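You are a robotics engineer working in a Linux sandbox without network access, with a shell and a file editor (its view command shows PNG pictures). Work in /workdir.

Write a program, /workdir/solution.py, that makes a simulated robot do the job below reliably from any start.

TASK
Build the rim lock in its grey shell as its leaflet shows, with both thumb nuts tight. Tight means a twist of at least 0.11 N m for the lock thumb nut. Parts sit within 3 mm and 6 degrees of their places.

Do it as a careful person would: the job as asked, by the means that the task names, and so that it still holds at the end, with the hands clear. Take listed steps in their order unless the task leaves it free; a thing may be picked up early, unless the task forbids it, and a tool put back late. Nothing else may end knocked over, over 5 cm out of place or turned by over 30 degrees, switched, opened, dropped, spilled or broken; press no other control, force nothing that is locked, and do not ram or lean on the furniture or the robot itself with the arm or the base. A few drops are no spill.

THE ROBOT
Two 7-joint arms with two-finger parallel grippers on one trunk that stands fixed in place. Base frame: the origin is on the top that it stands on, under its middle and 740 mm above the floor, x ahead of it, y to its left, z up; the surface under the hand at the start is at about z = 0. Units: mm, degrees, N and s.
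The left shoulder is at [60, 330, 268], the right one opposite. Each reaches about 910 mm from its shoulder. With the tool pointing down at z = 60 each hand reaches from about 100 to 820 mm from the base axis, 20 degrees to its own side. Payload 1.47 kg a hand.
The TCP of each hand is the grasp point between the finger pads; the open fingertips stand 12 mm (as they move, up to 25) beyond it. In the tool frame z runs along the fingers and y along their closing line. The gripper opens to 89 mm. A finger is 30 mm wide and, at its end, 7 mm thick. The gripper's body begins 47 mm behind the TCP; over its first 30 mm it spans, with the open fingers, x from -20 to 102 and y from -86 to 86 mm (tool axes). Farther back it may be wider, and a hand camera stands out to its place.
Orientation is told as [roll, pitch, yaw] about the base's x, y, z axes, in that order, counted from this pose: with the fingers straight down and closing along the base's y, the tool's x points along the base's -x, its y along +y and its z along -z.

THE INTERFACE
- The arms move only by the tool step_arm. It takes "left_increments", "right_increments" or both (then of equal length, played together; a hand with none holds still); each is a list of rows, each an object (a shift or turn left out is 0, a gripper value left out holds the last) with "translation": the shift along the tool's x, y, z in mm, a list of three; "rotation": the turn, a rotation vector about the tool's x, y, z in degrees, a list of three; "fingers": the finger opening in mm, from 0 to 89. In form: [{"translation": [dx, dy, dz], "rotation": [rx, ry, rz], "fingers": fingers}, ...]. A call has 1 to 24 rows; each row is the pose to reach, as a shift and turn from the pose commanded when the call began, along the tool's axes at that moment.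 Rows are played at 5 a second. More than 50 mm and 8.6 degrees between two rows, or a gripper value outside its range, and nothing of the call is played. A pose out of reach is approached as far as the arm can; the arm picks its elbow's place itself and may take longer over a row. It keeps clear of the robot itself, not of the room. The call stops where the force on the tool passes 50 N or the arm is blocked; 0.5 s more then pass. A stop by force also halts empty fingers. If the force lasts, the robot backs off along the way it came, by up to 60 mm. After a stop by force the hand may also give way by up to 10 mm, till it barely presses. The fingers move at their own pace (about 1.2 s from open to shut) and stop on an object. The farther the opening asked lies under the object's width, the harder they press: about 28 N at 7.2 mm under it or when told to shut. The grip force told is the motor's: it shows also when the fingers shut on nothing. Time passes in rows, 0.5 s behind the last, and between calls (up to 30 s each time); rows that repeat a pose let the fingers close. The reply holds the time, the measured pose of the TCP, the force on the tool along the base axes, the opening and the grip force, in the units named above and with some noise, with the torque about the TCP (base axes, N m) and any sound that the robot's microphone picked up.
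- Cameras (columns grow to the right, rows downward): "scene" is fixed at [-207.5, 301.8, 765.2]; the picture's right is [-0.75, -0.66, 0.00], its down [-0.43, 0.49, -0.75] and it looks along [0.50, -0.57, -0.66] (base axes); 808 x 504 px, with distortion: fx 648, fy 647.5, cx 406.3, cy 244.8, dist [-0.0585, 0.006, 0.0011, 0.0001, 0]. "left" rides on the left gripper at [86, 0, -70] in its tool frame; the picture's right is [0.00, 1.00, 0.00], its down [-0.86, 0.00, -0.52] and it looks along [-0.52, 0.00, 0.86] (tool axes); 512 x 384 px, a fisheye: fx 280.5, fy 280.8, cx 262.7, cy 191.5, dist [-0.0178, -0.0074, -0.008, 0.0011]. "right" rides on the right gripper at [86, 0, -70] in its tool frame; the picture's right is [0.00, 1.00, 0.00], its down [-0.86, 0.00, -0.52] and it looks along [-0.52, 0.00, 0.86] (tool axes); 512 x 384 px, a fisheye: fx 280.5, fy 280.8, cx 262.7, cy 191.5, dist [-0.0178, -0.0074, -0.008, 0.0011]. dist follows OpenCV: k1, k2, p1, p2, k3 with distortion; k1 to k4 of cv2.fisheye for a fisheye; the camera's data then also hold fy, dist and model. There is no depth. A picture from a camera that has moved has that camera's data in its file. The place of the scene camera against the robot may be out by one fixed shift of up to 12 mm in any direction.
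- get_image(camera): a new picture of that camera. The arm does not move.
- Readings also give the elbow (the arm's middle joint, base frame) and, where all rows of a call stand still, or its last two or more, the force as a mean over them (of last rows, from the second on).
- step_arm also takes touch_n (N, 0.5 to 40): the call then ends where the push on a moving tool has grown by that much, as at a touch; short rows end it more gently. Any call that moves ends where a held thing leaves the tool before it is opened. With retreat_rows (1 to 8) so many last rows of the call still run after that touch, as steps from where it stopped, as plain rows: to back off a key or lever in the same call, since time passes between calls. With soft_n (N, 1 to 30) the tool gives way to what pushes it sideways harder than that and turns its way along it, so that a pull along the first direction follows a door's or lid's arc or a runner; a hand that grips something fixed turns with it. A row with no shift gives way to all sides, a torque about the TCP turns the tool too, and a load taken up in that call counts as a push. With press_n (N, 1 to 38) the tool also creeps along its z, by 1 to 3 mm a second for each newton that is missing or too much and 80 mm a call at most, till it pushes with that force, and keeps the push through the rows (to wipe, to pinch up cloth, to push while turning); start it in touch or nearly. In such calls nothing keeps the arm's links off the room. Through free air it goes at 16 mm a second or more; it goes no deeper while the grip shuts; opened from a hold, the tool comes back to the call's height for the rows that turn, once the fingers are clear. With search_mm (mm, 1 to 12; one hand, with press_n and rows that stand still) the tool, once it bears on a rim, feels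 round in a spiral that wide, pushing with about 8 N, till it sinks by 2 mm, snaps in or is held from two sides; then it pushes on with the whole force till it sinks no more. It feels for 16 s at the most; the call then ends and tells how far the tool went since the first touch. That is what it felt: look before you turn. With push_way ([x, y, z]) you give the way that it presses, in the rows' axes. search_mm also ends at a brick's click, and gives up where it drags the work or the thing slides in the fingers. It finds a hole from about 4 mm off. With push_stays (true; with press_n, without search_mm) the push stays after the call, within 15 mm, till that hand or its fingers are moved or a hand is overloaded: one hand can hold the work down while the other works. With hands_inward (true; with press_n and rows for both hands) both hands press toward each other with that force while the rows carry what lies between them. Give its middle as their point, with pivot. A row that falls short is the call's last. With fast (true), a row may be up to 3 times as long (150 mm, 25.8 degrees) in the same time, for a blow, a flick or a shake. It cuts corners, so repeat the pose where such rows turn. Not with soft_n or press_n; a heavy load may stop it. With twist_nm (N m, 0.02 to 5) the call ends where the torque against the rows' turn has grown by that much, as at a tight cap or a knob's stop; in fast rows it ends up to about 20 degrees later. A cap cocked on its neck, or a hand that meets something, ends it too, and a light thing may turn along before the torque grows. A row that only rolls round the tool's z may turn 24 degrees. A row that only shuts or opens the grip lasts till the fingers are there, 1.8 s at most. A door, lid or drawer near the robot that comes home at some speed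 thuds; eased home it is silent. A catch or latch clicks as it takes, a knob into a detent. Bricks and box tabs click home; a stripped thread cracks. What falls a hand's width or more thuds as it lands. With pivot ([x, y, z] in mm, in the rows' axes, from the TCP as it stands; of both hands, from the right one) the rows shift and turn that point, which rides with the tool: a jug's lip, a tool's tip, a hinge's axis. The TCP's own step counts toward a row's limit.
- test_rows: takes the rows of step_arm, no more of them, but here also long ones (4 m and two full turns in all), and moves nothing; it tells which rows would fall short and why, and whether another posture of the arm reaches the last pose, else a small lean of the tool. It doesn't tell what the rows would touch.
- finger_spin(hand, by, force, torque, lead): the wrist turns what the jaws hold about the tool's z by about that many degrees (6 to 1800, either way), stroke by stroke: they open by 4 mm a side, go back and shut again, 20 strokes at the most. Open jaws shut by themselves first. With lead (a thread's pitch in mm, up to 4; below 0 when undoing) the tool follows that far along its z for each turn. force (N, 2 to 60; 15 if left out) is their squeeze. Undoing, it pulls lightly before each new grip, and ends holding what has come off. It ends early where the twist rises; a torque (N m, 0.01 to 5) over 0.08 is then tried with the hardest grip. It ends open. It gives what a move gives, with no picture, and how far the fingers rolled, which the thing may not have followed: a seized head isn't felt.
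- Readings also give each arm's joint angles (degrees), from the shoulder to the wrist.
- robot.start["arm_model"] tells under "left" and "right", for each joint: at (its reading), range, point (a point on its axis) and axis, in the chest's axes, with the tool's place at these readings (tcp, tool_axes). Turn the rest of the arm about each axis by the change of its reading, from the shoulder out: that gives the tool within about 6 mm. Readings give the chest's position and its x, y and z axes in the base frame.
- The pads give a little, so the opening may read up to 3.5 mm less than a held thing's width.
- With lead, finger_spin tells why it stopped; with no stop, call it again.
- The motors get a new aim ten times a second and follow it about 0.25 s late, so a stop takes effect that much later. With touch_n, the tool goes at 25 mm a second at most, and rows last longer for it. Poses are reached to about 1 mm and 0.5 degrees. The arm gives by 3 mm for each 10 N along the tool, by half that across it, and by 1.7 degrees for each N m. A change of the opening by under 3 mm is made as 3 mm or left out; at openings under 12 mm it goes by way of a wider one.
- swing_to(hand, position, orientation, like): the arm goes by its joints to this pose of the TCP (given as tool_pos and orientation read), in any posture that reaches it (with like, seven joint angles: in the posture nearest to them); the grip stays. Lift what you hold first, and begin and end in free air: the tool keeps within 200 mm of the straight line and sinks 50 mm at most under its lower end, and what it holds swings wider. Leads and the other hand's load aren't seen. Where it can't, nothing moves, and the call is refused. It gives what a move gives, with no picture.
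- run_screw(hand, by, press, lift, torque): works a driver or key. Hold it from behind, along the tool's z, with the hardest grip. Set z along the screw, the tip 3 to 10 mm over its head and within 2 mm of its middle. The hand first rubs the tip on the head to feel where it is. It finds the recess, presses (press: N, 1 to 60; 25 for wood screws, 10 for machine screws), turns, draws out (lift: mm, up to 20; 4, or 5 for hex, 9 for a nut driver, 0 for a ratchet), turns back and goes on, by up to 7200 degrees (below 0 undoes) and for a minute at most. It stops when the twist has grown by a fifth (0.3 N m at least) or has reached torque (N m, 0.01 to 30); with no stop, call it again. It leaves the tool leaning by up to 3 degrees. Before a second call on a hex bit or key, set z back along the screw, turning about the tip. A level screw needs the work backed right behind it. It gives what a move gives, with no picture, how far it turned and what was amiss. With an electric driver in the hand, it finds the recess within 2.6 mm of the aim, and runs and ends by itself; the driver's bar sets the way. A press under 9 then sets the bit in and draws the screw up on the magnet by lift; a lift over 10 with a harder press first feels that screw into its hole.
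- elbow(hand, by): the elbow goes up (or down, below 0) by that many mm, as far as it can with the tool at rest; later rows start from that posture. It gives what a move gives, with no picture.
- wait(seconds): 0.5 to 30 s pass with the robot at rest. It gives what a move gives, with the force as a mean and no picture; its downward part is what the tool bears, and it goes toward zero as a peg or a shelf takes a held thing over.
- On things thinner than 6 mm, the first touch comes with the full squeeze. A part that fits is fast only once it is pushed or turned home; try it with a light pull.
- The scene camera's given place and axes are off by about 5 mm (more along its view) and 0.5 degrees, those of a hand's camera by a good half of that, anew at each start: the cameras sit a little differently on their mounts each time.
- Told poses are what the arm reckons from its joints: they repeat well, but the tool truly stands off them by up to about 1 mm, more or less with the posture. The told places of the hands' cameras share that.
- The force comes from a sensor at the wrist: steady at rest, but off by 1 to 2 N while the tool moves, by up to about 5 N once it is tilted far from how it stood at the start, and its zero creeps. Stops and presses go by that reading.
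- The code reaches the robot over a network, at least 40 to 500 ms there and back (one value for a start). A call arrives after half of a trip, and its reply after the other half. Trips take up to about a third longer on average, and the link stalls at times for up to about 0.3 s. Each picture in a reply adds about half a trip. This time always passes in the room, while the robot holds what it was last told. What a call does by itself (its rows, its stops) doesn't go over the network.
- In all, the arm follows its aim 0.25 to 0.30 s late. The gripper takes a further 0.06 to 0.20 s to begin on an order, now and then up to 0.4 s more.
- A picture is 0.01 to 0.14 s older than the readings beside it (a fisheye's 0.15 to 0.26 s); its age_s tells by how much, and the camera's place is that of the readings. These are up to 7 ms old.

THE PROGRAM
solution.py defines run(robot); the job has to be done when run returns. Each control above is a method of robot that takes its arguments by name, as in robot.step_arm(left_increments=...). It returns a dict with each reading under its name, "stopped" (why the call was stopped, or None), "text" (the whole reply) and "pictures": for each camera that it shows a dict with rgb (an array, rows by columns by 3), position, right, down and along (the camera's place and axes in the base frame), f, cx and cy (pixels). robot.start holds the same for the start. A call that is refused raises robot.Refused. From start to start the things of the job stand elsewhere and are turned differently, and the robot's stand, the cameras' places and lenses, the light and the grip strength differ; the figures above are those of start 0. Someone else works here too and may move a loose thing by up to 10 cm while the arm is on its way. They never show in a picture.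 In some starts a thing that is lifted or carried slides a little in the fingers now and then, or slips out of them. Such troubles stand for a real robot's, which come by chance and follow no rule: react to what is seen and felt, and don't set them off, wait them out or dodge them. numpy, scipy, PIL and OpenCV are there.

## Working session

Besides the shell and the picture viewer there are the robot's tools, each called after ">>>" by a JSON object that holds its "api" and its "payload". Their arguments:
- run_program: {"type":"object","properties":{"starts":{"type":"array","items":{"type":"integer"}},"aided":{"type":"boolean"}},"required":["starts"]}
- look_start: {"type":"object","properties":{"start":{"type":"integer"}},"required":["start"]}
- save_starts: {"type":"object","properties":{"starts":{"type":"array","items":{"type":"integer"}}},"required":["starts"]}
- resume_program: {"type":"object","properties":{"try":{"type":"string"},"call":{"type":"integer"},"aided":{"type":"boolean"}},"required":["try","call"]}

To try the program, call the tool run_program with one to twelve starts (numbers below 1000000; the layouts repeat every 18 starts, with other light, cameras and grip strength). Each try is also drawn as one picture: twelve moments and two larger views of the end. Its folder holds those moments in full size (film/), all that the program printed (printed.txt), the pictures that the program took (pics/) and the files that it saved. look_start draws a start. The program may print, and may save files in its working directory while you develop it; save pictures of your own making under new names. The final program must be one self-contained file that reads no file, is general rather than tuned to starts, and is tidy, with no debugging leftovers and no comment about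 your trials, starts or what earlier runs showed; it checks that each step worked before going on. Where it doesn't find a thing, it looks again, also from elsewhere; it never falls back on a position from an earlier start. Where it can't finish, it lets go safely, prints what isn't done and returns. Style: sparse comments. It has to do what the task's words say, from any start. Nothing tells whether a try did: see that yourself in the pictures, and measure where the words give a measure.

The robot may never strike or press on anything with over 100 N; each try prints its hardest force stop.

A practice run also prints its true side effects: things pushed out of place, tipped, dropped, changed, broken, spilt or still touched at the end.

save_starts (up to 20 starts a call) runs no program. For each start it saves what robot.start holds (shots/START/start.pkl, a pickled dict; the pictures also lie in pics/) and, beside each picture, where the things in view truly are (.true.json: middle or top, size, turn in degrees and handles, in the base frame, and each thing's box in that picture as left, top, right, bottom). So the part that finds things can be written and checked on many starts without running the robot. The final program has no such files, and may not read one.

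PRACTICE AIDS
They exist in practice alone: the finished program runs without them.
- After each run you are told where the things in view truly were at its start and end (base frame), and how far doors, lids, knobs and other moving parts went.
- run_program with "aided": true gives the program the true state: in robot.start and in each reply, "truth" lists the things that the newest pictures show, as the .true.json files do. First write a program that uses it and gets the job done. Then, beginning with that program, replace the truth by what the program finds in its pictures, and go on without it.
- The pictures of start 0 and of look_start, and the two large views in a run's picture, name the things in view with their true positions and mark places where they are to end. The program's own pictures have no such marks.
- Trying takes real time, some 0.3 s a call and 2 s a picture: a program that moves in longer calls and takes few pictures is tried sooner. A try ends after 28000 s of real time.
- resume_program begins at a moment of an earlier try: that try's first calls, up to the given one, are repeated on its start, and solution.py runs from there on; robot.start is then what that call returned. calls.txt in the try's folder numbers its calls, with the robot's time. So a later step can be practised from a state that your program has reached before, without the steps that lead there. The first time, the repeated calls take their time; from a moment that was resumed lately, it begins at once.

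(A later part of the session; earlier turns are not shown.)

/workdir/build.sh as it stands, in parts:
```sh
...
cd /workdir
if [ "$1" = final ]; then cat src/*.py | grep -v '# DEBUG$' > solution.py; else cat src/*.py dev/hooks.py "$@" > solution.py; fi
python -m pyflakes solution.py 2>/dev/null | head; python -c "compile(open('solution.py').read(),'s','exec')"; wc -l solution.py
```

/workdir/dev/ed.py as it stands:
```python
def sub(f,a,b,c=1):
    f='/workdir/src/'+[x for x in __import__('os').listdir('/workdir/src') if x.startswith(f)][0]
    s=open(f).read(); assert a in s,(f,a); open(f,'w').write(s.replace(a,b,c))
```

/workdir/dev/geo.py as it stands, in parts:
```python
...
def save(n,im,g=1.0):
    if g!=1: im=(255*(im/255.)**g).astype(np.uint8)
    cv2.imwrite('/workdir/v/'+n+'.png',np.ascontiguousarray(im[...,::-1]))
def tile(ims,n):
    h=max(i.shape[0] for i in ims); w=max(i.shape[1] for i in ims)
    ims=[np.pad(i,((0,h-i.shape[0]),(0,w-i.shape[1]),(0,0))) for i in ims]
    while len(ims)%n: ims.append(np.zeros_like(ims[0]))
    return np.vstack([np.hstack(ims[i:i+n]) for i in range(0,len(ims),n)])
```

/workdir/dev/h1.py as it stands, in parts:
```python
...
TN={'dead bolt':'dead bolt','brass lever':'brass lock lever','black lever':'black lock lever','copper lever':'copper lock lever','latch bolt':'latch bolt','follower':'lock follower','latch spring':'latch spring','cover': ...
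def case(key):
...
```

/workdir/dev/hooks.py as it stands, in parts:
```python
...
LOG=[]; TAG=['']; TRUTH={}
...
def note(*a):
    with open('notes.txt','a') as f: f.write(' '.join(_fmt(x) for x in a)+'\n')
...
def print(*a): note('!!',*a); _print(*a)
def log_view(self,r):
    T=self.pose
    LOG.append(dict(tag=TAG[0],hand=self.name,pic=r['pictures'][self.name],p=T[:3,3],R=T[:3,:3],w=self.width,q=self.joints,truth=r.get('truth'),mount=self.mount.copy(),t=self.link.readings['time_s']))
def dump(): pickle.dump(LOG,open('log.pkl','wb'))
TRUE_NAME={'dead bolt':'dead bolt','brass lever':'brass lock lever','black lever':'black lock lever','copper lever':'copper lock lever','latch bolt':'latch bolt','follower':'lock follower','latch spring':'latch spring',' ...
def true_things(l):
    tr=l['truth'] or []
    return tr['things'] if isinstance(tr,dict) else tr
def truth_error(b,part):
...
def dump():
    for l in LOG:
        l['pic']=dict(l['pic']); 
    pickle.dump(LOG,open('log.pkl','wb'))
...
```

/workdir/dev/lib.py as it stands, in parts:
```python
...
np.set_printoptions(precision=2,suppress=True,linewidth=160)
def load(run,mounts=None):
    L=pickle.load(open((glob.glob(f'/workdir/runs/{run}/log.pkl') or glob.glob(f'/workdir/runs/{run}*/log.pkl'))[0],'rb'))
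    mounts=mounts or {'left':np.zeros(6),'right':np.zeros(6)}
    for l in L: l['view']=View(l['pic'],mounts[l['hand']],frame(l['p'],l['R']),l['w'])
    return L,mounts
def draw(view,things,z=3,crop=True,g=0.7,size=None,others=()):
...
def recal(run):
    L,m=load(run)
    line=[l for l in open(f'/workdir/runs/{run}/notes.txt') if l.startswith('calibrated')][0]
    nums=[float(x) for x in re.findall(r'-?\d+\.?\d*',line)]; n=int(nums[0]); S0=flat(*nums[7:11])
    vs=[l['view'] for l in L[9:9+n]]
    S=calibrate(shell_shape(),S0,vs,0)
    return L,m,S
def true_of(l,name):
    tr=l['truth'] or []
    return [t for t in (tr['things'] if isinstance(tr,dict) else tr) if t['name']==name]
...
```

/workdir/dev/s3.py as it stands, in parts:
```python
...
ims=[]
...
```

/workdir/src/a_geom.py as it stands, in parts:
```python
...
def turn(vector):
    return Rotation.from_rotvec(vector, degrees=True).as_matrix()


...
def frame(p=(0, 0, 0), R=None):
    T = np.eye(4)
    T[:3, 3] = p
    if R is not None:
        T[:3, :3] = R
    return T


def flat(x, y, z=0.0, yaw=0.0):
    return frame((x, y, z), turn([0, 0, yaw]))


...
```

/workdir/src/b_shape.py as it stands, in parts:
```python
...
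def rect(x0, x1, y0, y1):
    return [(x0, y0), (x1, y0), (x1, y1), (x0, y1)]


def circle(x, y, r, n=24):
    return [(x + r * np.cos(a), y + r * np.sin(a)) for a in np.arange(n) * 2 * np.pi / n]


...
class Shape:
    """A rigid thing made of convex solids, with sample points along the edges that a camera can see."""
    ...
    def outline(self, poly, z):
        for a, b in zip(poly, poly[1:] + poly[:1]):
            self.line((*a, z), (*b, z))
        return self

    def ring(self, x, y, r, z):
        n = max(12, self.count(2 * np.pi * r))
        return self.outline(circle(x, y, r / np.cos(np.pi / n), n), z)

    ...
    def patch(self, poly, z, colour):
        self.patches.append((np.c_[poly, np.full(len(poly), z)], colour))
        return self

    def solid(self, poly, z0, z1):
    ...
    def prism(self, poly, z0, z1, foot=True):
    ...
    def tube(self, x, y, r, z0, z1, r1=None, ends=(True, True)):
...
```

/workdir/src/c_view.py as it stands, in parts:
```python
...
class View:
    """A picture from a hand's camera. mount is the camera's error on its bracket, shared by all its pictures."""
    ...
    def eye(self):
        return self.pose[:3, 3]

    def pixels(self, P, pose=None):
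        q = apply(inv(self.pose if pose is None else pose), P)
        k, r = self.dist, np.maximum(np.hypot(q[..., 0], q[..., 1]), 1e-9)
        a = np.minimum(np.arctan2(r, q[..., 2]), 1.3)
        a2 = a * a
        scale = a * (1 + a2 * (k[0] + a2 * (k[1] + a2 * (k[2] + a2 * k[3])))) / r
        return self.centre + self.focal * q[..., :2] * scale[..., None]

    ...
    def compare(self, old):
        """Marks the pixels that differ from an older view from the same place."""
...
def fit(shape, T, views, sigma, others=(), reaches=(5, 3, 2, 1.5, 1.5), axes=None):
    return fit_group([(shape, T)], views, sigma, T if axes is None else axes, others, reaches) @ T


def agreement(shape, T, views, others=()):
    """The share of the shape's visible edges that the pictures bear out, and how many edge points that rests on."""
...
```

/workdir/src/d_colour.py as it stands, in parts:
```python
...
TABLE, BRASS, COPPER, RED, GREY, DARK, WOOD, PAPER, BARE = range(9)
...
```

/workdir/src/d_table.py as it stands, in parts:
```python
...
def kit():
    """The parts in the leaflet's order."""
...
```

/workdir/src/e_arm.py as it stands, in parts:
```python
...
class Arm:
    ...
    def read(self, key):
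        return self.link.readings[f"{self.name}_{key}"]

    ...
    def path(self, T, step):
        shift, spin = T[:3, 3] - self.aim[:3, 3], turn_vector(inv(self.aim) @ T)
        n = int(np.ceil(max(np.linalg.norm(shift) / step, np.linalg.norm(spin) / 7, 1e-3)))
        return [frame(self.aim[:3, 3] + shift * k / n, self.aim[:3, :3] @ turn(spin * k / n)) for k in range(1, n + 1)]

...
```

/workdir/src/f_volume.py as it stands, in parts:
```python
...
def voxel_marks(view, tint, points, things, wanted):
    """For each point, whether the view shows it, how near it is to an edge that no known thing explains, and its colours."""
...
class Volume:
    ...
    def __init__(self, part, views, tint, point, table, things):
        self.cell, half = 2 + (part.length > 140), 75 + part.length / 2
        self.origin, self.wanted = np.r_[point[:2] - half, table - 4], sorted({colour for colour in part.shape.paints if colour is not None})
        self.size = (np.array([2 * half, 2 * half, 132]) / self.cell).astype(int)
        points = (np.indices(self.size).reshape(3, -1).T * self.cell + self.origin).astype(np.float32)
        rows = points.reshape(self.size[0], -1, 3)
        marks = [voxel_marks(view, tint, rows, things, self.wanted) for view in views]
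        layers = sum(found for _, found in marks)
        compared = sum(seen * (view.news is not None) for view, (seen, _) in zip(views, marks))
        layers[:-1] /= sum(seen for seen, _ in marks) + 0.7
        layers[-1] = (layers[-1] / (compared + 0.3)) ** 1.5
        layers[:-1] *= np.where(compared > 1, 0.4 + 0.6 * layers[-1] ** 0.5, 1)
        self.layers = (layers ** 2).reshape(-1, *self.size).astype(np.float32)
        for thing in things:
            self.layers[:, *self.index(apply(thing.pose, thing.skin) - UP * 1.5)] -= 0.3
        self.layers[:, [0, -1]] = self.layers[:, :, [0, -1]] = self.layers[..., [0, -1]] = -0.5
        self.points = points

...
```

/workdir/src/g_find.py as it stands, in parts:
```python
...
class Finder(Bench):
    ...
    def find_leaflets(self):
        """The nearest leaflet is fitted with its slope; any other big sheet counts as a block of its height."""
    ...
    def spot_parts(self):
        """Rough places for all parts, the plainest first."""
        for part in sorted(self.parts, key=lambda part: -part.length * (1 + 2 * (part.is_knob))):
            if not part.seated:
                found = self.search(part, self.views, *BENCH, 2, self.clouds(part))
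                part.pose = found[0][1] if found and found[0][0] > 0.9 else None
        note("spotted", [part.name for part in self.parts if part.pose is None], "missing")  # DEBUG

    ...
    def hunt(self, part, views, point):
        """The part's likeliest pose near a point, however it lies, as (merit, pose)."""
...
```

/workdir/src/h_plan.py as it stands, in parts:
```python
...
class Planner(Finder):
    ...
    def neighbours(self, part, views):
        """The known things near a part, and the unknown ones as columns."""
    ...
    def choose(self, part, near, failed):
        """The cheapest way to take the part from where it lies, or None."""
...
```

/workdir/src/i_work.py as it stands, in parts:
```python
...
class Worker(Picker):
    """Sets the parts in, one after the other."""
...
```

```bash
cd /workdir && grep -E "^==|DROP|hunt|plan|drag|check|!!|put down|width" runs/024_start9/notes.txt | cut -c1-190 | tail -75
```

```text
  plan (0 0 0) 0.00 cost 2.03 span 39.00 opening 49.00 seat True
  width 38.80
DROP dead bolt
!! test drop; trying again
  hunt 1.61 (325.93 -384.71 39.00) -87.63 90.45 (((326.00 -385.00 39.00) -87.00 90))
  plan pinch 15.00 cost 20.91 span 61.59 opening 64.59 seat False
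  width 62.10
  put down (102.76 -770.16) 5.45 0.15
  hunt 1.86 (102.10 -770.44 8.42) 79.72 0.00 (((102.00 -770.00 9.00) 80.00 0))
  plan (0 0 0) 0.00 cost 2.73 span 39.00 opening 49.00 seat True
  width 38.80
  check dead bolt (0.41 0.73 0.94) 1.69 (0.71 1059) [#51 true [322.0, -419.0, 31.0] yaw -90.0 tilt 0 | est [ 322.2 -419.1   31.1] -90.1]
== brass lever 351.60 52
  plan (90 0 0) 0.00 cost 3.30 span 24.30 opening 34.30 seat True
  width 24.00
  check brass lever (0.66 0.45 1.34) 1.86 (0.77 613) [#62 true [321.0, -443.0, 27.0] yaw -87.0 tilt 0 | est [ 320.9 -442.4   27.1] -87.1]
== black lever 421.40 63
  plan (90 0 0) 0.00 cost 3.70 span 24.30 opening 34.30 seat True
  width 24.00
DROP black lever
!! test drop; trying again
  hunt 1.74 (343.40 -445.13 33.91) 96.96 147.41 (((343.00 -445.00 34.00) -83.00 149))
  plan pinch 16.76 cost 52.39 span 66.30 opening 69.30 seat False
!! the fingers met something above the black lever; trying again
  hunt 1.69 (343.47 -445.11 33.43) -83.18 32.58 (((343.00 -445.00 34.00) -83.00 149))
  plan pinch 7.69 cost 39.01 span 66.30 opening 69.30 seat False
!! the fingers met something above the black lever; trying again
  hunt 1.67 (343.47 -445.03 33.36) -82.83 33.56 (((343.00 -445.00 33.00) -82.00 148))
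  plan pinch 30.13 cost 40.91 span 7.23 opening 17.23 seat False
  width 5.30
  put down (120.38 -715.85) 15.88 6.31
  hunt 1.72 (124.03 -714.60 0.82) -75.50 0.00 (((124.00 -714.00 2.00) -75.00 180))
  plan (90 0 0) 0.00 cost 1.70 span 24.30 opening 34.30 seat True
  width 24.00
  check black lever (1.25 0.17 1.46) 0.85 (0.50 582) [#101 true [321.0, -442.0, 30.0] yaw -88.0 tilt 180 | est [ 321.1 -442.1   29.5] -88.6]
== copper lever 726.80 102
  plan (0 -12 0) 12.00 cost 19.08 span 66.40 opening 76.40 seat False
  width 66.00
  put down (426.00 -212.00) 0.00 0.73
  plan (90 0 0) 0.00 cost 1.91 span 24.30 opening 34.30 seat True
  width 24.00
  check copper lever (0.50 0.65 0.26) 1.93 (0.79 656) [#116 true [322.0, -443.0, 33.0] yaw -89.0 tilt 0 | est [ 321.6 -443.3   33.3] -89.5]
== latch bolt 842.00 117
  plan (90 0 0) 0.00 cost 2.01 span 8.20 opening 18.20 seat True
  width 8.00
DROP latch bolt
!! test drop; trying again
  hunt 1.61 (384.61 -431.65 36.08) -88.12 97.79 (((385.00 -432.00 35.00) -88.00 99))
  plan pinch 15.05 cost 29.31 span 7.80 opening 17.80 seat False
  width 8.00
  put down (85.29 -752.10) 17.79 1.13
  hunt 1.84 (87.05 -752.69 8.52) -93.36 0.00 (((87.00 -752.00 9.00) -93.00 0))
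  plan (90 0 0) 0.00 cost 1.92 span 8.20 opening 18.20 seat True
  width 8.00
  check latch bolt (0.22 0.27 1.14) 1.65 (0.72 1031) [#140 true [379.0, -423.0, 31.0] yaw -90.0 tilt 0 | est [ 379.5 -423.3   30.1] -90.0]
== latch spring 1062.10 141
  plan (90 0 0) 0.00 cost 2.65 span 9.70 opening 19.70 seat True
  width 10.00
  check latch spring (0.53 0.21 0.16) 1.56 (0.66 284) [#151 true [383.0, -506.0, 27.0] yaw 89.0 tilt 0 | est [ 383.6 -506.1   27.2] -90.0]
== follower 1134.20 152
  plan (90 -12 0) 12.00 cost 19.04 span 31.30 opening 41.30 seat False
  width 30.80
  put down (150.35 -694.74) 0.00 -0.27
  plan (0 0 0) 0.00 cost 1.43 span 18.30 opening 28.30 seat True
  width 18.00
DROP follower
!! test drop; trying again
  hunt 0.93 (393.77 -449.77 42.90) -69.84 7.67 (((383.00 -454.00 44.00) -70.00 180))
  hunt 0.98 (391.73 -451.48 37.93) 22.06 90.89 (((383.00 -454.00 44.00) -70.00 180))
  hunt -18.72 (304.77 267.65 40.61) 97.19 136.35 (((383.00 -454.00 44.00) -70.00 180))
  hunt 0.72 (387.09 -452.54 44.17) -76.06 54.01 (((383.00 -454.00 44.00) -70.00 180))
  hunt 0.82 (387.03 -450.88 49.00) 12.34 88.23 (((383.00 -454.00 44.00) -70.00 180))
  hunt -18.82 (304.91 267.15 40.61) 94.64 136.49 (((383.00 -454.00 44.00) -70.00 180))
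!! Missing('the follower is not to be found')
!! Not in place: cover, first thumb nut, second thumb nut, knob.
```

```bash
cd /workdir && dmesg 2>/dev/null | grep -i -c "killed process"; dmesg 2>/dev/null | grep -i "killed process" | tail -3 | cut -c1-200; for d in runs/024_*; do echo "$d pics $(ls $d/pics | wc -l) first $(stat -c %y $d/solution.py | cut -c12-19) last $(stat -c %y $d/notes.txt | cut -c12-19) | $(grep '^==' $d/notes.txt | tail -1) | $(tail -1 $d/notes.txt | cut -c1-90) | $(tail -1 $d/printed.txt | cut -c1-60)"; done
```

```text
0
runs/024_start0 pics 334 first 01:23:48 last 02:33:31 | == latch spring 1006.00 142 |   drag (383.78 -300.06 59.80) (-2.88 -2.78 0.00) | test drop; trying again
runs/024_start12 pics 366 first 01:23:34 last 01:50:07 | == brass lever 234.80 41 | !! the brass lever is no longer where it was; trying again | the brass lever is no longer where it was; trying again
runs/024_start13 pics 330 first 01:24:06 last 02:33:16 | == follower 1278.40 147 |   hunt 0.85 (317.30 -387.88 30.68) 115.15 7.99 (((317.00 -388.00 32.00) -64.00 180)) | test drop; trying again
runs/024_start14 pics 346 first 01:24:06 last 02:33:07 | == latch spring 1001.40 134 |   plan (0 0 0) 0.00 cost 53.14 span 33.80 opening 38.80 seat False | the fingers met something above the latch spring; trying aga
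runs/024_start15 pics 358 first 01:24:04 last 02:33:26 | == follower 1155.70 158 |   plan pinch 15.00 cost 24.81 span 19.23 opening 24.23 seat False | test drop; trying again
runs/024_start16 pics 256 first 01:23:49 last 01:49:09 | == copper lever 589.70 78 |   hunt 1.85 (307.49 -243.36 31.04) -90.12 33.83 (((308.00 -243.00 31.00) -90.00 35)) | the fingers met something above the copper lever; trying aga
runs/024_start2 pics 666 first 01:23:47 last 03:10:50 | == knob 3312.60 319 | !! The lock is built and both thumb nuts are tight. | The lock is built and both thumb nuts are tight.
runs/024_start4 pics 272 first 01:24:05 last 02:33:17 | == copper lever 505.10 79 |   drag (310.09 -247.84 63.07) (-0.15 -22.00 0.00) | the fingers met something above the copper lever; trying aga
runs/024_start5 pics 416 first 01:23:34 last 01:48:52 | == follower 1034.00 135 | spotted (follower) missing | test drop; trying again
runs/024_start7 pics 288 first 01:23:34 last 02:33:03 | == black lever 533.20 71 |   drag (266.64 -344.15 63.47) (-4.00 0.00 0.00) | test drop; trying again
runs/024_start8 pics 350 first 01:23:48 last 02:33:09 | == cover 1239.90 162 |   drag (349.52 -268.04 82.17) (21.09 -18.42 0.00) | test drop; trying again
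runs/024_start9 pics 548 first 01:23:34 last 02:36:45 | == follower 1134.20 152 | !! Not in place: cover, first thumb nut, second thumb nut, knob. | Not in place: cover, first thumb nut, second thumb nut, knob
```

```bash
cd /workdir && for n in 0 4 7 8 12 14; do echo "#### $n"; awk '/^==/{p=$2" "$3} /DROP/{k=1; print} k&&/hunt|plan|drag|!!|put down|STOP/{print} /  check/{if(k)print; k=0}' runs/024_start$n/notes.txt | grep -v "test drop" | cut -c1-125 | tail -17; done
```

```text
#### 0
!! the fingers met something above the copper lever; trying again
  hunt 1.84 (307.41 -245.68 30.82) -90.04 37.46 (((307.00 -246.00 31.00) -90.00 37))
  plan pinch 30.00 cost 59.41 span 65.51 opening 68.51 seat False
  drag (312.38 -244.04 63.66) (-0.02 -28.00 0.00)
  hunt 1.88 (307.31 -250.36 30.70) -90.13 37.17 (((307.00 -251.00 31.00) -90.00 37))
  plan pinch 30.00 cost 39.11 span 65.51 opening 70.51 seat False
  put down (83.39 -644.51) 32.17 1.65
  hunt 2.06 (82.68 -644.66 1.64) 129.56 0.00 (((83.00 -645.00 2.00) 130.00 0))
  plan (90 0 0) 0.00 cost 2.01 span 24.30 opening 34.30 seat True
  check copper lever (0.41 0.15 0.91) 2.04 (0.83 682) [#130 true [322.0, -243.0, 33.0] yaw -89.0 tilt 0 | est [ 321.5 -242.3 
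DROP latch spring
  hunt 1.87 (383.49 -303.94 29.81) 88.55 40.64 (((384.00 -304.00 29.00) -91.00 48))
  drag (377.61 -302.33 60.06) (-2.90 -2.76 0.00)
  hunt 1.92 (383.34 -304.57 29.53) 89.54 39.24 (((383.00 -305.00 29.00) -91.00 49))
  drag (380.45 -304.31 59.78) (-4.00 0.03 0.00)
  hunt 1.87 (383.34 -304.32 29.58) 88.96 41.53 (((383.00 -304.00 29.00) -91.00 48))
  drag (383.78 -300.06 59.80) (-2.88 -2.78 0.00)
#### 4
  plan pinch 25.39 cost 51.09 span 4.72 opening 7.72 seat False
!! the fingers met something above the copper lever; trying again
  hunt 1.69 (307.23 -243.44 30.46) -90.50 34.29 (((308.00 -243.00 31.00) -90.00 35))
  plan pinch 25.71 cost 70.66 span 4.72 opening 7.72 seat False
  drag (309.33 -232.82 61.84) (-0.24 -28.00 0.00)
  hunt 1.68 (307.35 -243.60 30.70) -90.60 34.25 (((308.00 -243.00 31.00) -90.00 35))
  plan pinch 25.75 cost 70.26 span 4.71 opening 7.71 seat False
  drag (310.10 -247.92 63.24) (-0.23 -22.00 0.00)
  hunt 1.71 (307.32 -243.50 30.42) -90.51 33.91 (((308.00 -243.00 31.00) -90.00 35))
  plan pinch 26.09 cost 71.02 span 4.72 opening 7.72 seat False
!! the fingers met something above the copper lever; trying again
  hunt 1.68 (307.30 -243.62 30.56) -90.50 34.05 (((308.00 -243.00 31.00) -90.00 35))
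  plan pinch 25.95 cost 95.18 span 4.71 opening 7.71 seat False
  drag (309.39 -233.00 61.90) (-0.25 -28.00 0.00)
  hunt 1.70 (307.30 -243.54 30.53) -90.38 33.97 (((308.00 -243.00 31.00) -90.00 35))
  plan pinch 26.03 cost 95.14 span 4.72 opening 7.72 seat False
  drag (310.09 -247.84 63.07) (-0.15 -22.00 0.00)
#### 7
  drag (268.00 -340.04 62.10) (-0.00 -12.00 0.00)
  hunt 1.77 (256.71 -342.14 35.89) -90.15 27.39 (((258.00 -342.00 36.00) -90.00 32))
  drag (266.76 -343.63 63.61) (-0.03 -12.00 0.00)
  hunt 1.72 (256.64 -342.89 35.75) -90.06 27.32 (((258.00 -343.00 36.00) -90.00 32))
  drag (267.40 -341.43 62.08) (-0.01 -12.00 0.00)
  hunt 1.73 (256.78 -342.86 35.79) -90.05 27.15 (((258.00 -343.00 36.00) -90.00 32))
  drag (264.05 -344.21 64.87) (-0.01 -12.00 0.00)
  hunt 1.78 (256.65 -342.94 35.85) -90.08 27.27 (((258.00 -343.00 36.00) -90.00 32))
  drag (263.92 -341.30 64.94) (0.01 4.00 0.00)
  hunt 1.75 (256.75 -342.99 35.86) -90.13 27.23 (((258.00 -343.00 36.00) -90.00 32))
  drag (264.00 -347.35 64.94) (-2.83 -2.82 0.00)
  hunt 1.70 (256.81 -343.02 35.65) -90.04 27.12 (((258.00 -343.00 36.00) -90.00 32))
  drag (265.38 -350.34 63.34) (0.00 4.00 0.00)
  hunt 1.81 (256.74 -342.66 35.85) -89.93 27.35 (((258.00 -343.00 36.00) -90.00 32))
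  drag (267.48 -338.23 62.19) (-2.82 -2.83 0.00)
  hunt 1.75 (256.70 -342.79 35.76) -90.03 27.21 (((258.00 -343.00 36.00) -90.00 32))
  drag (266.64 -344.15 63.47) (-4.00 0.00 0.00)
#### 8
DROP copper lever
  hunt 2.26 (344.11 -242.06 36.82) -82.96 39.84 (((344.00 -242.00 37.00) -83.00 140))
  plan pinch 8.75 cost 19.96 span 66.30 opening 76.30 seat False
  put down (246.11 -644.00) 4.02 3.45
  hunt 2.10 (245.18 -644.30 1.50) -89.96 0.00 (((245.00 -644.00 2.00) -90.00 180))
  plan (90 0 0) 0.00 cost 2.96 span 24.30 opening 34.30 seat True
  check copper lever (0.44 0.33 0.73) 1.96 (0.79 683) [#104 true [322.0, -243.0, 33.0] yaw -90.0 tilt 180 | est [ 321.3 -243.
DROP latch spring
  hunt 2.06 (362.17 -298.46 27.24) 100.34 0.00 (((362.00 -298.00 27.00) 100.00 0))
  plan pinch 0.00 cost 25.57 span 9.60 opening 12.60 seat False
  put down (264.00 -644.00) 0.00 0.22
  hunt 2.14 (265.22 -645.39 5.01) 120.10 0.00 (((265.00 -645.00 5.00) 120.00 0))
  plan (90 0 0) 0.00 cost 2.15 span 9.70 opening 19.70 seat True
  check latch spring (0.25 0.35 0.45) 1.64 (0.70 273) [#145 true [383.0, -306.0, 27.0] yaw -91.0 tilt 0 | est [ 383.1 -306.2 
DROP cover
  hunt 2.49 (357.05 -274.74 46.35) -86.13 171.18 (((359.00 -275.00 59.00) -86.00 9))
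  drag (349.52 -268.04 82.17) (21.09 -18.42 0.00)
#### 12
  plan (0 0 0) 0.00 cost 50.33 span 66.40 opening 71.40 seat False
!! the brass lever is no longer where it was; trying again
  hunt 0.61 (312.94 -241.29 41.80) -86.85 70.46 (((309.00 -222.00 35.00) -89.00 27))
  plan (0 -22 0) 22.00 cost 59.57 span 66.40 opening 71.40 seat False
!! the brass lever is no longer where it was; trying again
  hunt 0.63 (312.53 -243.06 40.24) 90.57 67.42 (((309.00 -222.00 35.00) -89.00 27))
  plan (90 -22 0) 22.00 cost 62.53 span 24.30 opening 29.30 seat False
!! the brass lever is no longer where it was; trying again
  hunt 0.66 (314.61 -241.76 39.37) 94.92 65.67 (((309.00 -222.00 35.00) -89.00 27))
  plan (90 -22 0) 22.00 cost 62.73 span 24.30 opening 29.30 seat False
!! the brass lever is no longer where it was; trying again
  hunt 0.59 (314.77 -241.21 35.65) -85.94 68.62 (((309.00 -222.00 35.00) -89.00 27))
  plan (90 22 0) 22.00 cost 63.18 span 24.30 opening 29.30 seat False
!! the brass lever is no longer where it was; trying again
  hunt 0.60 (313.33 -241.16 42.08) -87.01 69.34 (((309.00 -222.00 35.00) -89.00 27))
  plan (90 32 0) 32.00 cost 62.91 span 24.30 opening 29.30 seat False
!! the brass lever is no longer where it was; trying again
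#### 14
  put down (-6.00 -698.00) 0.00 17.30
  hunt 2.06 (-7.94 -698.69 1.79) -97.46 0.00 (((-8.00 -699.00 2.00) -98.00 0))
  plan (90 0 0) 0.00 cost 2.17 span 24.30 opening 34.30 seat True
  check copper lever (0.14 0.31 0.58) 2.03 (0.83 646) [#117 true [322.0, -343.0, 33.0] yaw -89.0 tilt 0 | est [ 321.4 -342.9 
DROP latch spring
  hunt 1.79 (380.14 -391.51 32.30) 8.27 14.50 (((380.00 -391.00 32.00) 9.00 167))
  plan pinch 0.00 cost 30.64 span 10.33 opening 13.33 seat False
  STOP stopped in row 2 (right hand): the held thing left the tool; the commanded pose is now the measured one 0.45 0.20 (366
!! the latch spring is not between the fingers; trying again
  hunt 1.75 (380.16 -388.00 27.64) -169.38 5.46 (((380.00 -388.00 27.00) 11.00 90))
  plan (90 0 0) 5.46 cost 37.22 span 9.70 opening 14.70 seat True
!! the fingers met something above the latch spring; trying again
  hunt 1.78 (380.18 -387.90 27.31) -169.08 0.00 (((380.00 -388.00 27.00) 11.00 90))
  plan (0 0 0) 0.00 cost 51.67 span 33.80 opening 38.80 seat False
!! the fingers met something above the latch spring; trying again
  hunt 1.76 (380.10 -388.00 27.59) -169.14 0.00 (((380.00 -388.00 27.00) 11.00 90))
  plan (0 0 0) 0.00 cost 53.14 span 33.80 opening 38.80 seat False
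```

```bash
cd /workdir && cat > /tmp/t.py <<'E'
import sys,resource; sys.path.insert(0,'/workdir/dev')
from h1 import *
rss=lambda s: print(s,resource.getrusage(0).ru_maxrss//1024,'MB')
rss('import')
w,part,views,tr=case('2'); pt=np.array(tr['centre']); rss('case')
m,part.pose=w.hunt(part,views*2,pt); rss('hunt'); w.clears_body=lambda *a:True
near=w.neighbours(part,views); w.choose(part,near,[]); rss('choose')
w.spot_parts(); rss('spot')
w.find_leaflets(); rss('leaflets')
E
python -u /tmp/t.py | grep MB; cat > /tmp/t.py <<'E'
import sys,resource; sys.path.insert(0,'/workdir/dev')
from h1 import *
rss=lambda s: print(s,resource.getrusage(0).ru_maxrss//1024,'MB')
w,part,views,tr=case('2'); rss('case')
w.find_leaflets(); rss('leaflets')
w.spot_parts(); rss('spot')
E
python -u /tmp/t.py | grep MB
```

```text
import 80 MB
case 135 MB
hunt 295 MB
choose 295 MB
spot 295 MB
leaflets 295 MB
case 135 MB
leaflets 179 MB
spot 233 MB
```

```bash
cd /workdir && for d in runs/01[89]_* runs/02[0-4]_*; do [ -f $d/notes.txt ] && awk -v d=$(basename $d) '/^==/{p=$2" "$3} /^calibrated/{split($0,a,"[()]"); split(a[4],s," ")} /left the tool/{n=split($0,b,"[()]"); for(i=1;i<=n;i++){m=split(b[i],c," "); if(m==3&&c[1]+0==c[1]){printf "%s %s: dx %d dy %d z %d\n", d,p,c[1]-s[1],c[2]-s[2],c[3]}}} /slipped out|turned in the/{print d,p,"   ",$0}' $d/notes.txt; done | cut -c1-110 | head -70
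```

```text
018_start6 black lever: dx -27 dy 8 z 92
020_start10 brass lever: dx -6 dy 110 z 98
020_start10 brass lever: dx 15 dy 158 z 26
020_start10 brass lever: dx 61 dy 135 z 87
020_start10 copper lever: dx -73 dy 149 z 93
020_start10 second thumb: dx -2 dy -114 z 104
020_start10 knob 1765.40     !! the knob has turned in the fingers; trying again
020_start11 latch bolt: dx 74 dy 250 z 93
020_start11 knob 1336.30     !! the knob has turned in the fingers; trying again
020_start6 brass lever: dx -23 dy 220 z 88
020_start6 copper lever: dx -28 dy 8 z 92
021_start1 brass lever: dx -13 dy 15 z 92
021_start1 brass lever: dx -101 dy -356 z 104
021_start3 dead bolt: dx -59 dy 352 z 82
021_start3 dead bolt: dx -28 dy 65 z 100
023_start1 black lever: dx -35 dy 132 z 94
023_start1 black lever: dx -27 dy 174 z 37
023_start1 black lever: dx -121 dy 374 z 72
023_start13 brass lever: dx -178 dy -321 z 26
023_start13 copper lever: dx -193 dy -346 z 28
023_start13 copper lever     !! the copper lever has turned in the fingers; trying again
023_start3 brass lever: dx -33 dy 222 z 89
023_start3 copper lever: dx -131 dy 217 z 89
023_start3 latch bolt: dx -232 dy 66 z 54
023_start3 cover 986.50: dx 36 dy -271 z 89
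024_start14 latch spring: dx 16 dy -42 z 59
024_start15 black lever: dx 15 dy 4 z 55
024_start2 brass lever: dx 77 dy 184 z 27
```

```bash
cd /workdir
python - <<'E'
import sys; sys.path.insert(0,'dev')
from ed import sub
sub('f_v','''        rows = points.reshape(self.size[0], -1, 3)
        marks = [voxel_marks(view, tint, rows, things, self.wanted) for view in views]
        layers = sum(found for _, found in marks)
        compared = sum(seen * (view.news is not None) for view, (seen, _) in zip(views, marks))
        layers[:-1] /= sum(seen for seen, _ in marks) + 0.7
''','''        layers = shown = compared = np.float32(0)
        for view in views:
            seen, found = voxel_marks(view, tint, points.reshape(self.size[0], -1, 3), things, self.wanted)
            layers, shown, compared = layers + found, shown + seen, compared + seen * (view.news is not None)
        layers[:-1] /= shown + 0.7
''')
s=open('dev/hooks.py').read()
s=s.replace('''    LOG.append(dict(tag''','''    l=(dict(tag''').replace('''t=self.link.readings['time_s']))
''','''t=self.link.readings['time_s']))
    with open('log.pkl','ab') as f: pickle.dump(l,f)
    if LOG: LOG[-1]=None
    LOG.append(l)
''')
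s=s.replace("def dump(): pickle.dump(LOG,open('log.pkl','wb'))\n","").replace('''def dump():
    for l in LOG:
        l['pic']=dict(l['pic']); 
    pickle.dump(LOG,open('log.pkl','wb'))
''','''def dump(): pass
def save_state(w,name):
    import os
    raw=lambda v:(dict(rgb=v.rgb,f=v.focal[0],fy=v.focal[1],cx=v.centre[0],cy=v.centre[1],dist=v.dist),v.hand,v.width)
    k=len([f for f in os.listdir('.') if f.startswith('state_')])
    st=dict(start={k:v for k,v in w.link.robot.start.items() if k!='pictures'},t=w.link.readings['time_s'],pose=w.arm.pose,name=name,mount=w.arm.mount,views=list(map(raw,w.views)),record=list(map(raw,w.record)),
        parts=[(p.pose,p.seated,p.fallen) for p in [w.shell]+w.parts],**{a:getattr(w,a) for a in ('tint','table','tall','blocks','stands','inside')},nlog=len(LOG))
    pickle.dump(st,open(f'state_{k}.pkl','wb')); note('STATE',k,name,st['t'],len(LOG))
def restore(st,robot):
    class Proxy:
        start=st['start']
        def __getattr__(s,a): return getattr(robot,a)
    w=Worker(Proxy()); w.arm.mount=st['mount']
    for a in ('tint','table','tall','blocks','stands','inside'): setattr(w,a,st[a])
    for a in ('views','record'): setattr(w,a,[View(p,w.arm.mount,h,x) for p,h,x in st[a]])
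    for p,(T,s,f) in zip([w.shell]+w.parts,st['parts']): p.pose,p.seated,p.fallen=T,s,f
    return w
''')
open('dev/hooks.py','w').write(s)
s=open('dev/lib.py').read()
s=s.replace("""    L=pickle.load(open((glob.glob(f'/workdir/runs/{run}/log.pkl') or glob.glob(f'/workdir/runs/{run}*/log.pkl'))[0],'rb'))
""","""    L=raw_log(run)
""").replace("def load(run,mounts=None):","""def raw_log(run):
    f=open((glob.glob(f'/workdir/runs/{run}/log.pkl') or glob.glob(f'/workdir/runs/{run}*/log.pkl'))[0],'rb'); L=[]
    while True:
        try: x=pickle.load(f)
        except (EOFError,pickle.UnpicklingError): return L
        L+=x if isinstance(x,list) else [x]
class Lazy(dict):
    def __missing__(l,k):
        l[k]=View(l['pic'],l['mounts'][l['hand']],frame(l['p'],l['R']),l['w']); return l[k]
def load(run,mounts=None):""").replace("""    for l in L: l['view']=View(l['pic'],mounts[l['hand']],frame(l['p'],l['R']),l['w'])
    return L,mounts""","""    return [Lazy(l,mounts=mounts) for l in L],mounts""")
open('dev/lib.py','w').write(s)
E
cat dev/s2.py dev/s3.py; cat > /tmp/t.py <<'E'
import sys; sys.path.insert(0,'/workdir/dev')
from lib import *
L,m,S=recal('024_start9'); L9=L
ids=[i for i,l in enumerate(L) if l['tag']=='follower']; print(ids[0],len(L))
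for i in range(145,185): print(i,L[i]['p'].round(),round(L[i]['w']),end=' | ')
E
python /tmp/t.py
```

```text
import sys; sys.path.insert(0,'/workdir/dev')
import pickle,numpy as np
L=pickle.load(open(f'/workdir/runs/{sys.argv[1]}/log.pkl','rb')); last={}
for i,l in enumerate(L):
    tr=l['truth'] or []
    for t in (tr['things'] if isinstance(tr,dict) else tr):
        if t['name']==sys.argv[2]:
            k=(tuple(t['centre']),t['yaw'],t['tilt'])
            if k!=last.get(0): print(i,'(last seen',last.get(1),')',l['tag'],l['t'],k,l['p'].round(),round(l['w']))
            last[0]=k; last[1]=i
import sys; sys.path.insert(0,'/workdir/dev')
from lib import *
ims=[]
for a in sys.argv[1:]:
    run,ids=a.split(':'); L=pickle.load(open(f'/workdir/runs/{run}/log.pkl','rb'))
    for i in ids.split(','):
        l=L[int(i)]; ims.append(l['pic']['rgb']); print(run,i,l['t'],l['p'].round(),l['q'].round())
save('a',tile(ims,3))
152 271
145 [ 384. -506.   91.] 10 | 146 [ 384. -505.   75.] 10 | 147 [ 383. -505.   76.] 10 | 148 [ 346. -453.  152.] 88 | 149 [ 352. -455.  151.] 88 | 150 [ 355. -449.  152.] 88 | 151 [ 349. -446.  152.] 88 | 152 [ 179. -501.   92.] 88 | 153 [ 201. -483.   91.] 88 | 154 [ 185. -481.   75.] 88 | 155 [ 176. -476.   31.] 31 | 156 [ 183. -480.   79.] 31 | 157 [ 170. -694.   94.] 89 | 158 [ 143. -702.   94.] 89 | 159 [ 148. -694.   83.] 89 | 160 [ 148. -695.   38.] 18 | 161 [ 348. -446.  152.] 89 | 162 [ 355. -449.  152.] 89 | 163 [ 352. -455.  152.] 89 | 164 [ 346. -453.  152.] 89 | 165 [ 357. -450.  119.] 89 | 166 [ 345. -476.  119.] 89 | 167 [ 349. -446.  152.] 89 | 168 [ 354. -449.  152.] 89 | 169 [ 352. -455.  152.] 89 | 170 [ 346. -454.  152.] 89 | 171 [ 355. -438.  116.] 89 | 172 [ 345. -463.  116.] 89 | 173 [ 166. -557.  320.] 89 | 174 [ 294. -416.  320.]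 89 | 175 [ 286. -225.  320.] 89 | 176 [146. -96. 320.] 89 | 177 [182. 124. 320.] 89 | 178 [392.   3. 320.] 89 | 179 [ 513. -208.  320.] 89 | 180 [ 513. -451.  320.] 89 | 181 [ 393. -661.  320.] 89 | 182 [  28. -509.  138.] 89 | 183 [ 164. -479.  139.] 89 | 184 [ 239. -362.  139.] 89 | 
```

```bash
cd /workdir && sed -i "s|^import pickle,numpy as np|from lib import *|; s|L=pickle.load(open(f'/workdir/runs/{sys.argv\[1\]}/log.pkl','rb'))|L=raw_log(sys.argv[1])|" dev/s2.py && sed -i "s|L=pickle.load(open(f'/workdir/runs/{run}/log.pkl','rb'))|L=raw_log(run)|" dev/s3.py && cat > /tmp/t.py <<'E'
import sys; sys.path.insert(0,'/workdir/dev')
from lib import *
L,m,S=recal('024_start9'); ims=[]; nw=[]
for i,j in zip(range(161,165),range(151,147,-1)):
    v=L[i]['view']; v.compare(L[j]['view']); c=v.pixels(np.array([375.,-454,35])).astype(int)
    box=np.s_[max(c[1]-90,0):c[1]+90,max(c[0]-110,0):c[0]+110]
    ims.append(cv2.resize((255*(v.rgb[box]/255.)**0.6).astype(np.uint8),(440,360),interpolation=cv2.INTER_CUBIC)); nw.append(cv2.resize(np.dstack([(v.news*255).astype(np.uint8)]*3),(440,360)))
save('a',tile(ims+nw,4))
E
python /tmp/t.py
```

```text
(no output)
```

View /workdir/v/a.png

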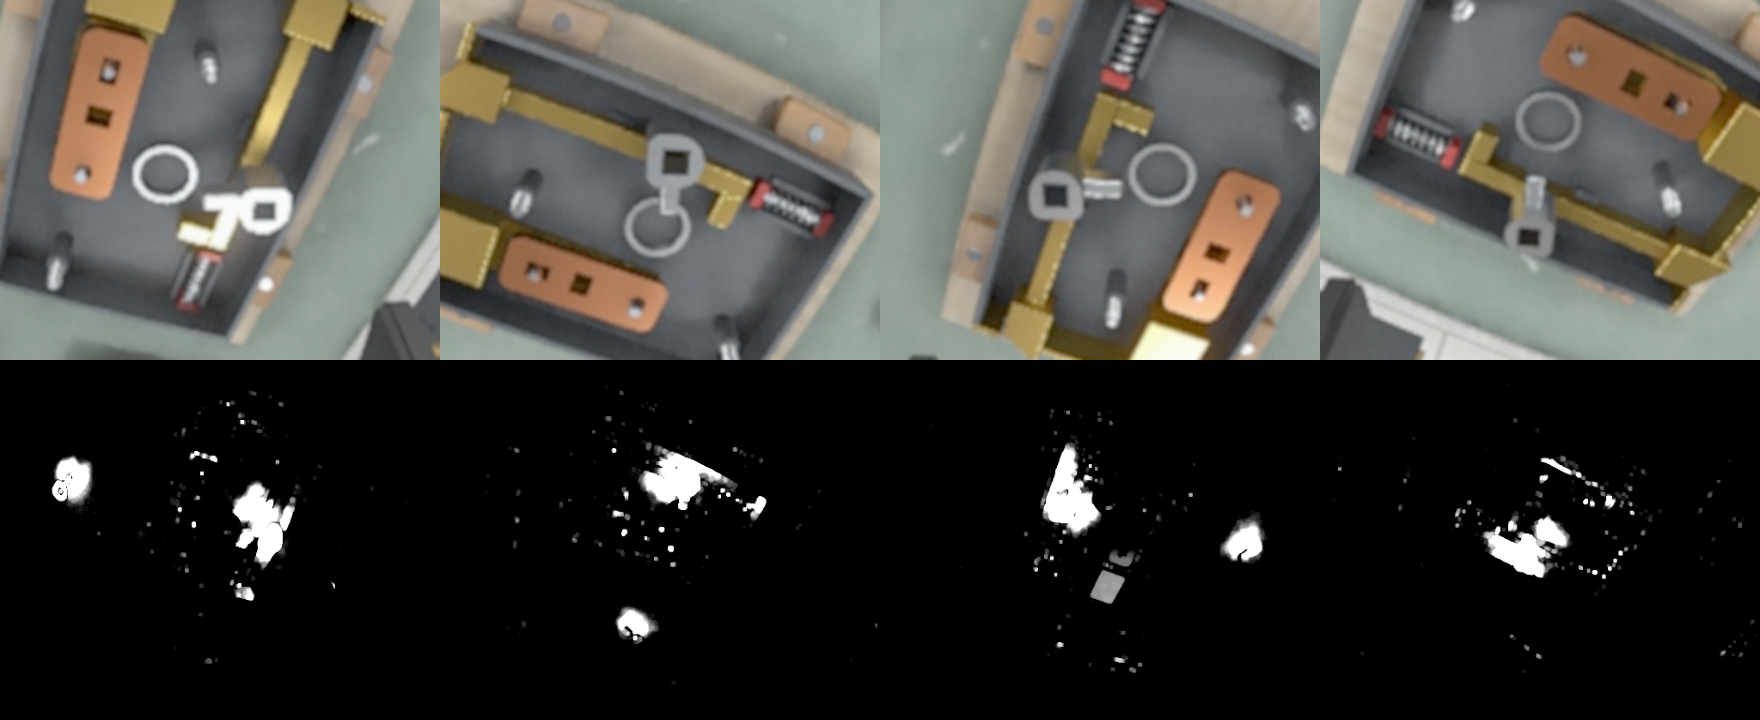

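```bash
cd /workdir; python - <<'E'
import sys; sys.path.insert(0,'dev')
from ed import sub
sub('b_','''        self.points, self.tangents = np.zeros((0, 3)), np.zeros((0, 3))
''','''        self.points, self.tangents, self.from_above = np.zeros((0, 3)), np.zeros((0, 3)), None
''')
sub('b_','''    def painted(self, colour):''','''    def underside(self):
        """The edges that are added from now on count only in views from below."""
        self.from_above = len(self.points)
        return self

    def painted(self, colour):''')
sub('b_','''        points, tangents = [self.points], [self.tangents]
''','''        count = self.from_above if eye[2] > 0 else None
        points, tangents = [self.points[:count]], [self.tangents[:count]]
''')
sub('d_p','''    for hole in (circle(23.1, 0, 3.3, 12), rect(-23.9, -14.25, *outer), rect(-4.7, 2.7, *inner)):
        shape.outline(hole, 3).patch(hole, 3.01, None)
''','''    for hole, z in itertools.product((circle(23.1, 0, 3.3, 12), rect(-23.9, -14.25, *outer), rect(-4.7, 2.7, *inner)), (3.01, -0.01)):
        shape.outline(hole, z).patch(hole, z, None)
''')
sub('d_p','''    shape = Shape(GREY, 1.5).prism(body, 0, 19.7, False).outline(rect(-4.3, 4.3, -4.3, 4.3), 19.7)
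    shape.solid(rect(-2.7, 2.7, 8.5, 22.2), 8, 16.3).outline(rect(-2.7, 2.7, 8.5, 22.2), 16.3)
    return shape.patch(rect(-4.3, 4.3, -4.3, 4.3), 19.71, DARK)
''','''    hole, arm = rect(-4.3, 4.3, -4.3, 4.3), rect(-2.7, 2.7, 8.5, 22.2)
    shape = Shape(GREY, 1.5).prism(body, 0, 19.7, False).outline(hole, 19.7).patch(hole, 19.71, DARK).solid(arm, 8, 16.3).outline(arm, 16.3)
    return shape.underside().outline(body, 0).outline(hole, 0).patch(hole, -0.01, DARK).outline(arm, 8)
''')
sub('d_p','''.patch(circle(12, 4, 6.6), 16.01, None)
''','''.patch(circle(12, 4, 6.6), 16.01, None)
    return shape.underside().outline(rect(-78.2, 78.2, -56.2, 56.2), 0).ring(12, 4, 6.6, 0)
''')
sub('d_p','    return shape.painted(BRASS).tube(12, 4, 16.1','    shape.painted(BRASS).tube(12, 4, 16.1')
sub('d_p','''    return shape.ring(0, 0, 2.2, 14).patch(circle(0, 0, 2.5), 14.01, DARK)
''','''    return shape.ring(0, 0, 2.2, 14).patch(circle(0, 0, 2.5), 14.01, DARK).underside().ring(0, 0, 2.2, 0).ring(0, 0, 6, 0)
''')
sub('g_',"others, about = [other.thing for other in near], frame(part.centre)","others, about = [other.thing for other in near], frame(part.weight)")
E
cat > dev/f1.py <<'E'
import sys; sys.path.insert(0,'/workdir/dev')
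from lib import *
from h1 import TN
FL=frame((0,0,1.5))@frame(R=turn([180,0,0]))@frame((0,0,-1.5))
for run in sys.argv[1:]:
    L,m,S=recal(run); parts={p.name:p for p in kit()}; out=[]
    for name in ('brass lever','black lever','copper lever'):
        part=parts[name]; groups={}
        for i,l in enumerate(L):
            t=true_of(l,TN[name])
            if l['tag']==name and t and l['w']>80 and l['p'][2]<135 and min(t[0]['tilt'],180-t[0]['tilt'])<3 and np.linalg.norm(l['p'][:2]-t[0]['centre'][:2])<70: groups.setdefault((*t[0]['centre'],t[0]['yaw'],t[0]['tilt']),[]).append(i)
        for k,ids in groups.items():
            vs=[L[i]['view'] for i in ids[:3]]; a=[]
            for F in (np.eye(4),FL):
                T=fit(part.shape,flat(k[0],k[1],k[2]-1.5,k[3])@F,vs,(2,2,1,0.5,0.5,3),(),(3,2,1.5,1.5)); a.append(agreement(part.shape,T,vs)[0])
            out.append(f"{name[:2]} z{k[2]:.0f} n{len(vs)} {'FLIP' if k[4]>90 else ''}{100*(a[0]-a[1]):+.1f}")
    print(run,' | '.join(out))
E
python -u dev/f1.py 024_start9 024_start2 023_start1 023_start3 023_start13 023_start15 023_start0 023_start7 020_start10 020_start12 020_start14 020_start17 020_start16
```

```text
024_start9 br z18 n3 +11.6 | bl z18 n3 +5.7 | bl z2 n3 FLIP-6.2 | co z18 n3 +3.9 | co z2 n3 +4.4
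024_start2 br z18 n3 +12.2 | br z41 n3 +10.5 | br z2 n3 +11.0 | br z2 n3 +11.4 | br z2 n3 +11.8 | bl z18 n3 +5.9 | co z18 n3 +4.0 | co z2 n3 FLIP-4.5
023_start1 br z18 n3 +11.6 | br z2 n3 +10.1 | br z27 n2 +8.7 | bl z18 n3 +5.6 | bl z8 n3 +2.2 | bl z8 n3 +5.4 | bl z2 n3 FLIP-6.7 | bl z2 n3 +6.1 | bl z30 n2 +3.6 | co z18 n3 +3.6 | co z2 n3 +3.6 | co z33 n2 +4.6
023_start3 br z18 n3 +11.9 | br z18 n3 +11.0 | br z2 n3 +10.9 | br z27 n2 +8.9 | bl z18 n3 +5.4 | bl z30 n2 +3.6 | co z18 n3 +3.9 | co z18 n3 FLIP-3.7 | co z33 n2 FLIP-3.5
023_start13 br z18 n3 +11.1 | br z2 n3 +11.1 | br z27 n2 +11.3 | bl z18 n3 +5.7 | bl z30 n2 +3.8 | co z18 n3 +3.9 | co z2 n3 +4.0 | co z2 n3 +4.5 | co z2 n3 +4.6 | co z2 n3 +5.0 | co z33 n2 +5.0
023_start15 br z18 n3 +11.0 | br z2 n3 +9.0 | br z27 n2 +8.0 | bl z18 n3 +6.3 | bl z30 n2 +4.8 | co z18 n3 +3.8 | co z33 n3 +6.3 | co z33 n2 +7.0
023_start0 br z18 n3 +12.0 | br z27 n2 +9.1 | bl z18 n3 +4.9 | bl z2 n3 FLIP-3.4 | bl z30 n2 FLIP-4.3 | co z18 n3 +4.6 | co z33 n2 +5.3
023_start7 br z18 n3 +12.8 | br z2 n3 +11.2 | br z27 n2 +7.9 | bl z18 n3 +4.9 | bl z30 n2 +3.2 | co z18 n3 +4.5 | co z2 n3 +4.2 | co z33 n2 +3.3
020_start10 br z18 n3 +11.6 | br z2 n3 +11.6 | br z2 n3 +11.4 | br z2 n3 +12.0 | br z2 n3 +11.8 | br z27 n2 +8.2 | bl z18 n3 +5.8 | bl z30 n2 +3.7 | co z18 n3 +4.4 | co z2 n3 +4.1 | co z33 n2 +5.5
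020_start12 br z18 n3 +12.1 | br z27 n2 +8.6 | bl z18 n3 +5.5 | bl z30 n2 +3.7 | co z18 n3 +4.6 | co z33 n2 +6.1
020_start14 br z18 n3 +12.3 | br z27 n2 +7.9 | bl z18 n3 +5.9 | bl z30 n2 +2.7 | co z18 n3 +4.3 | co z33 n2 +4.7
020_start17 br z18 n3 +11.6 | br z27 n2 +9.4 | bl z18 n3 +5.6 | bl z30 n2 +4.6 | co z18 n3 +4.0 | co z33 n2 +4.6
020_start16 br z18 n3 +11.7 | br z27 n2 +9.0 | bl z18 n3 +4.7 | bl z30 n2 +2.8 | co z18 n3 +3.7 | co z33 n2 +4.7
```

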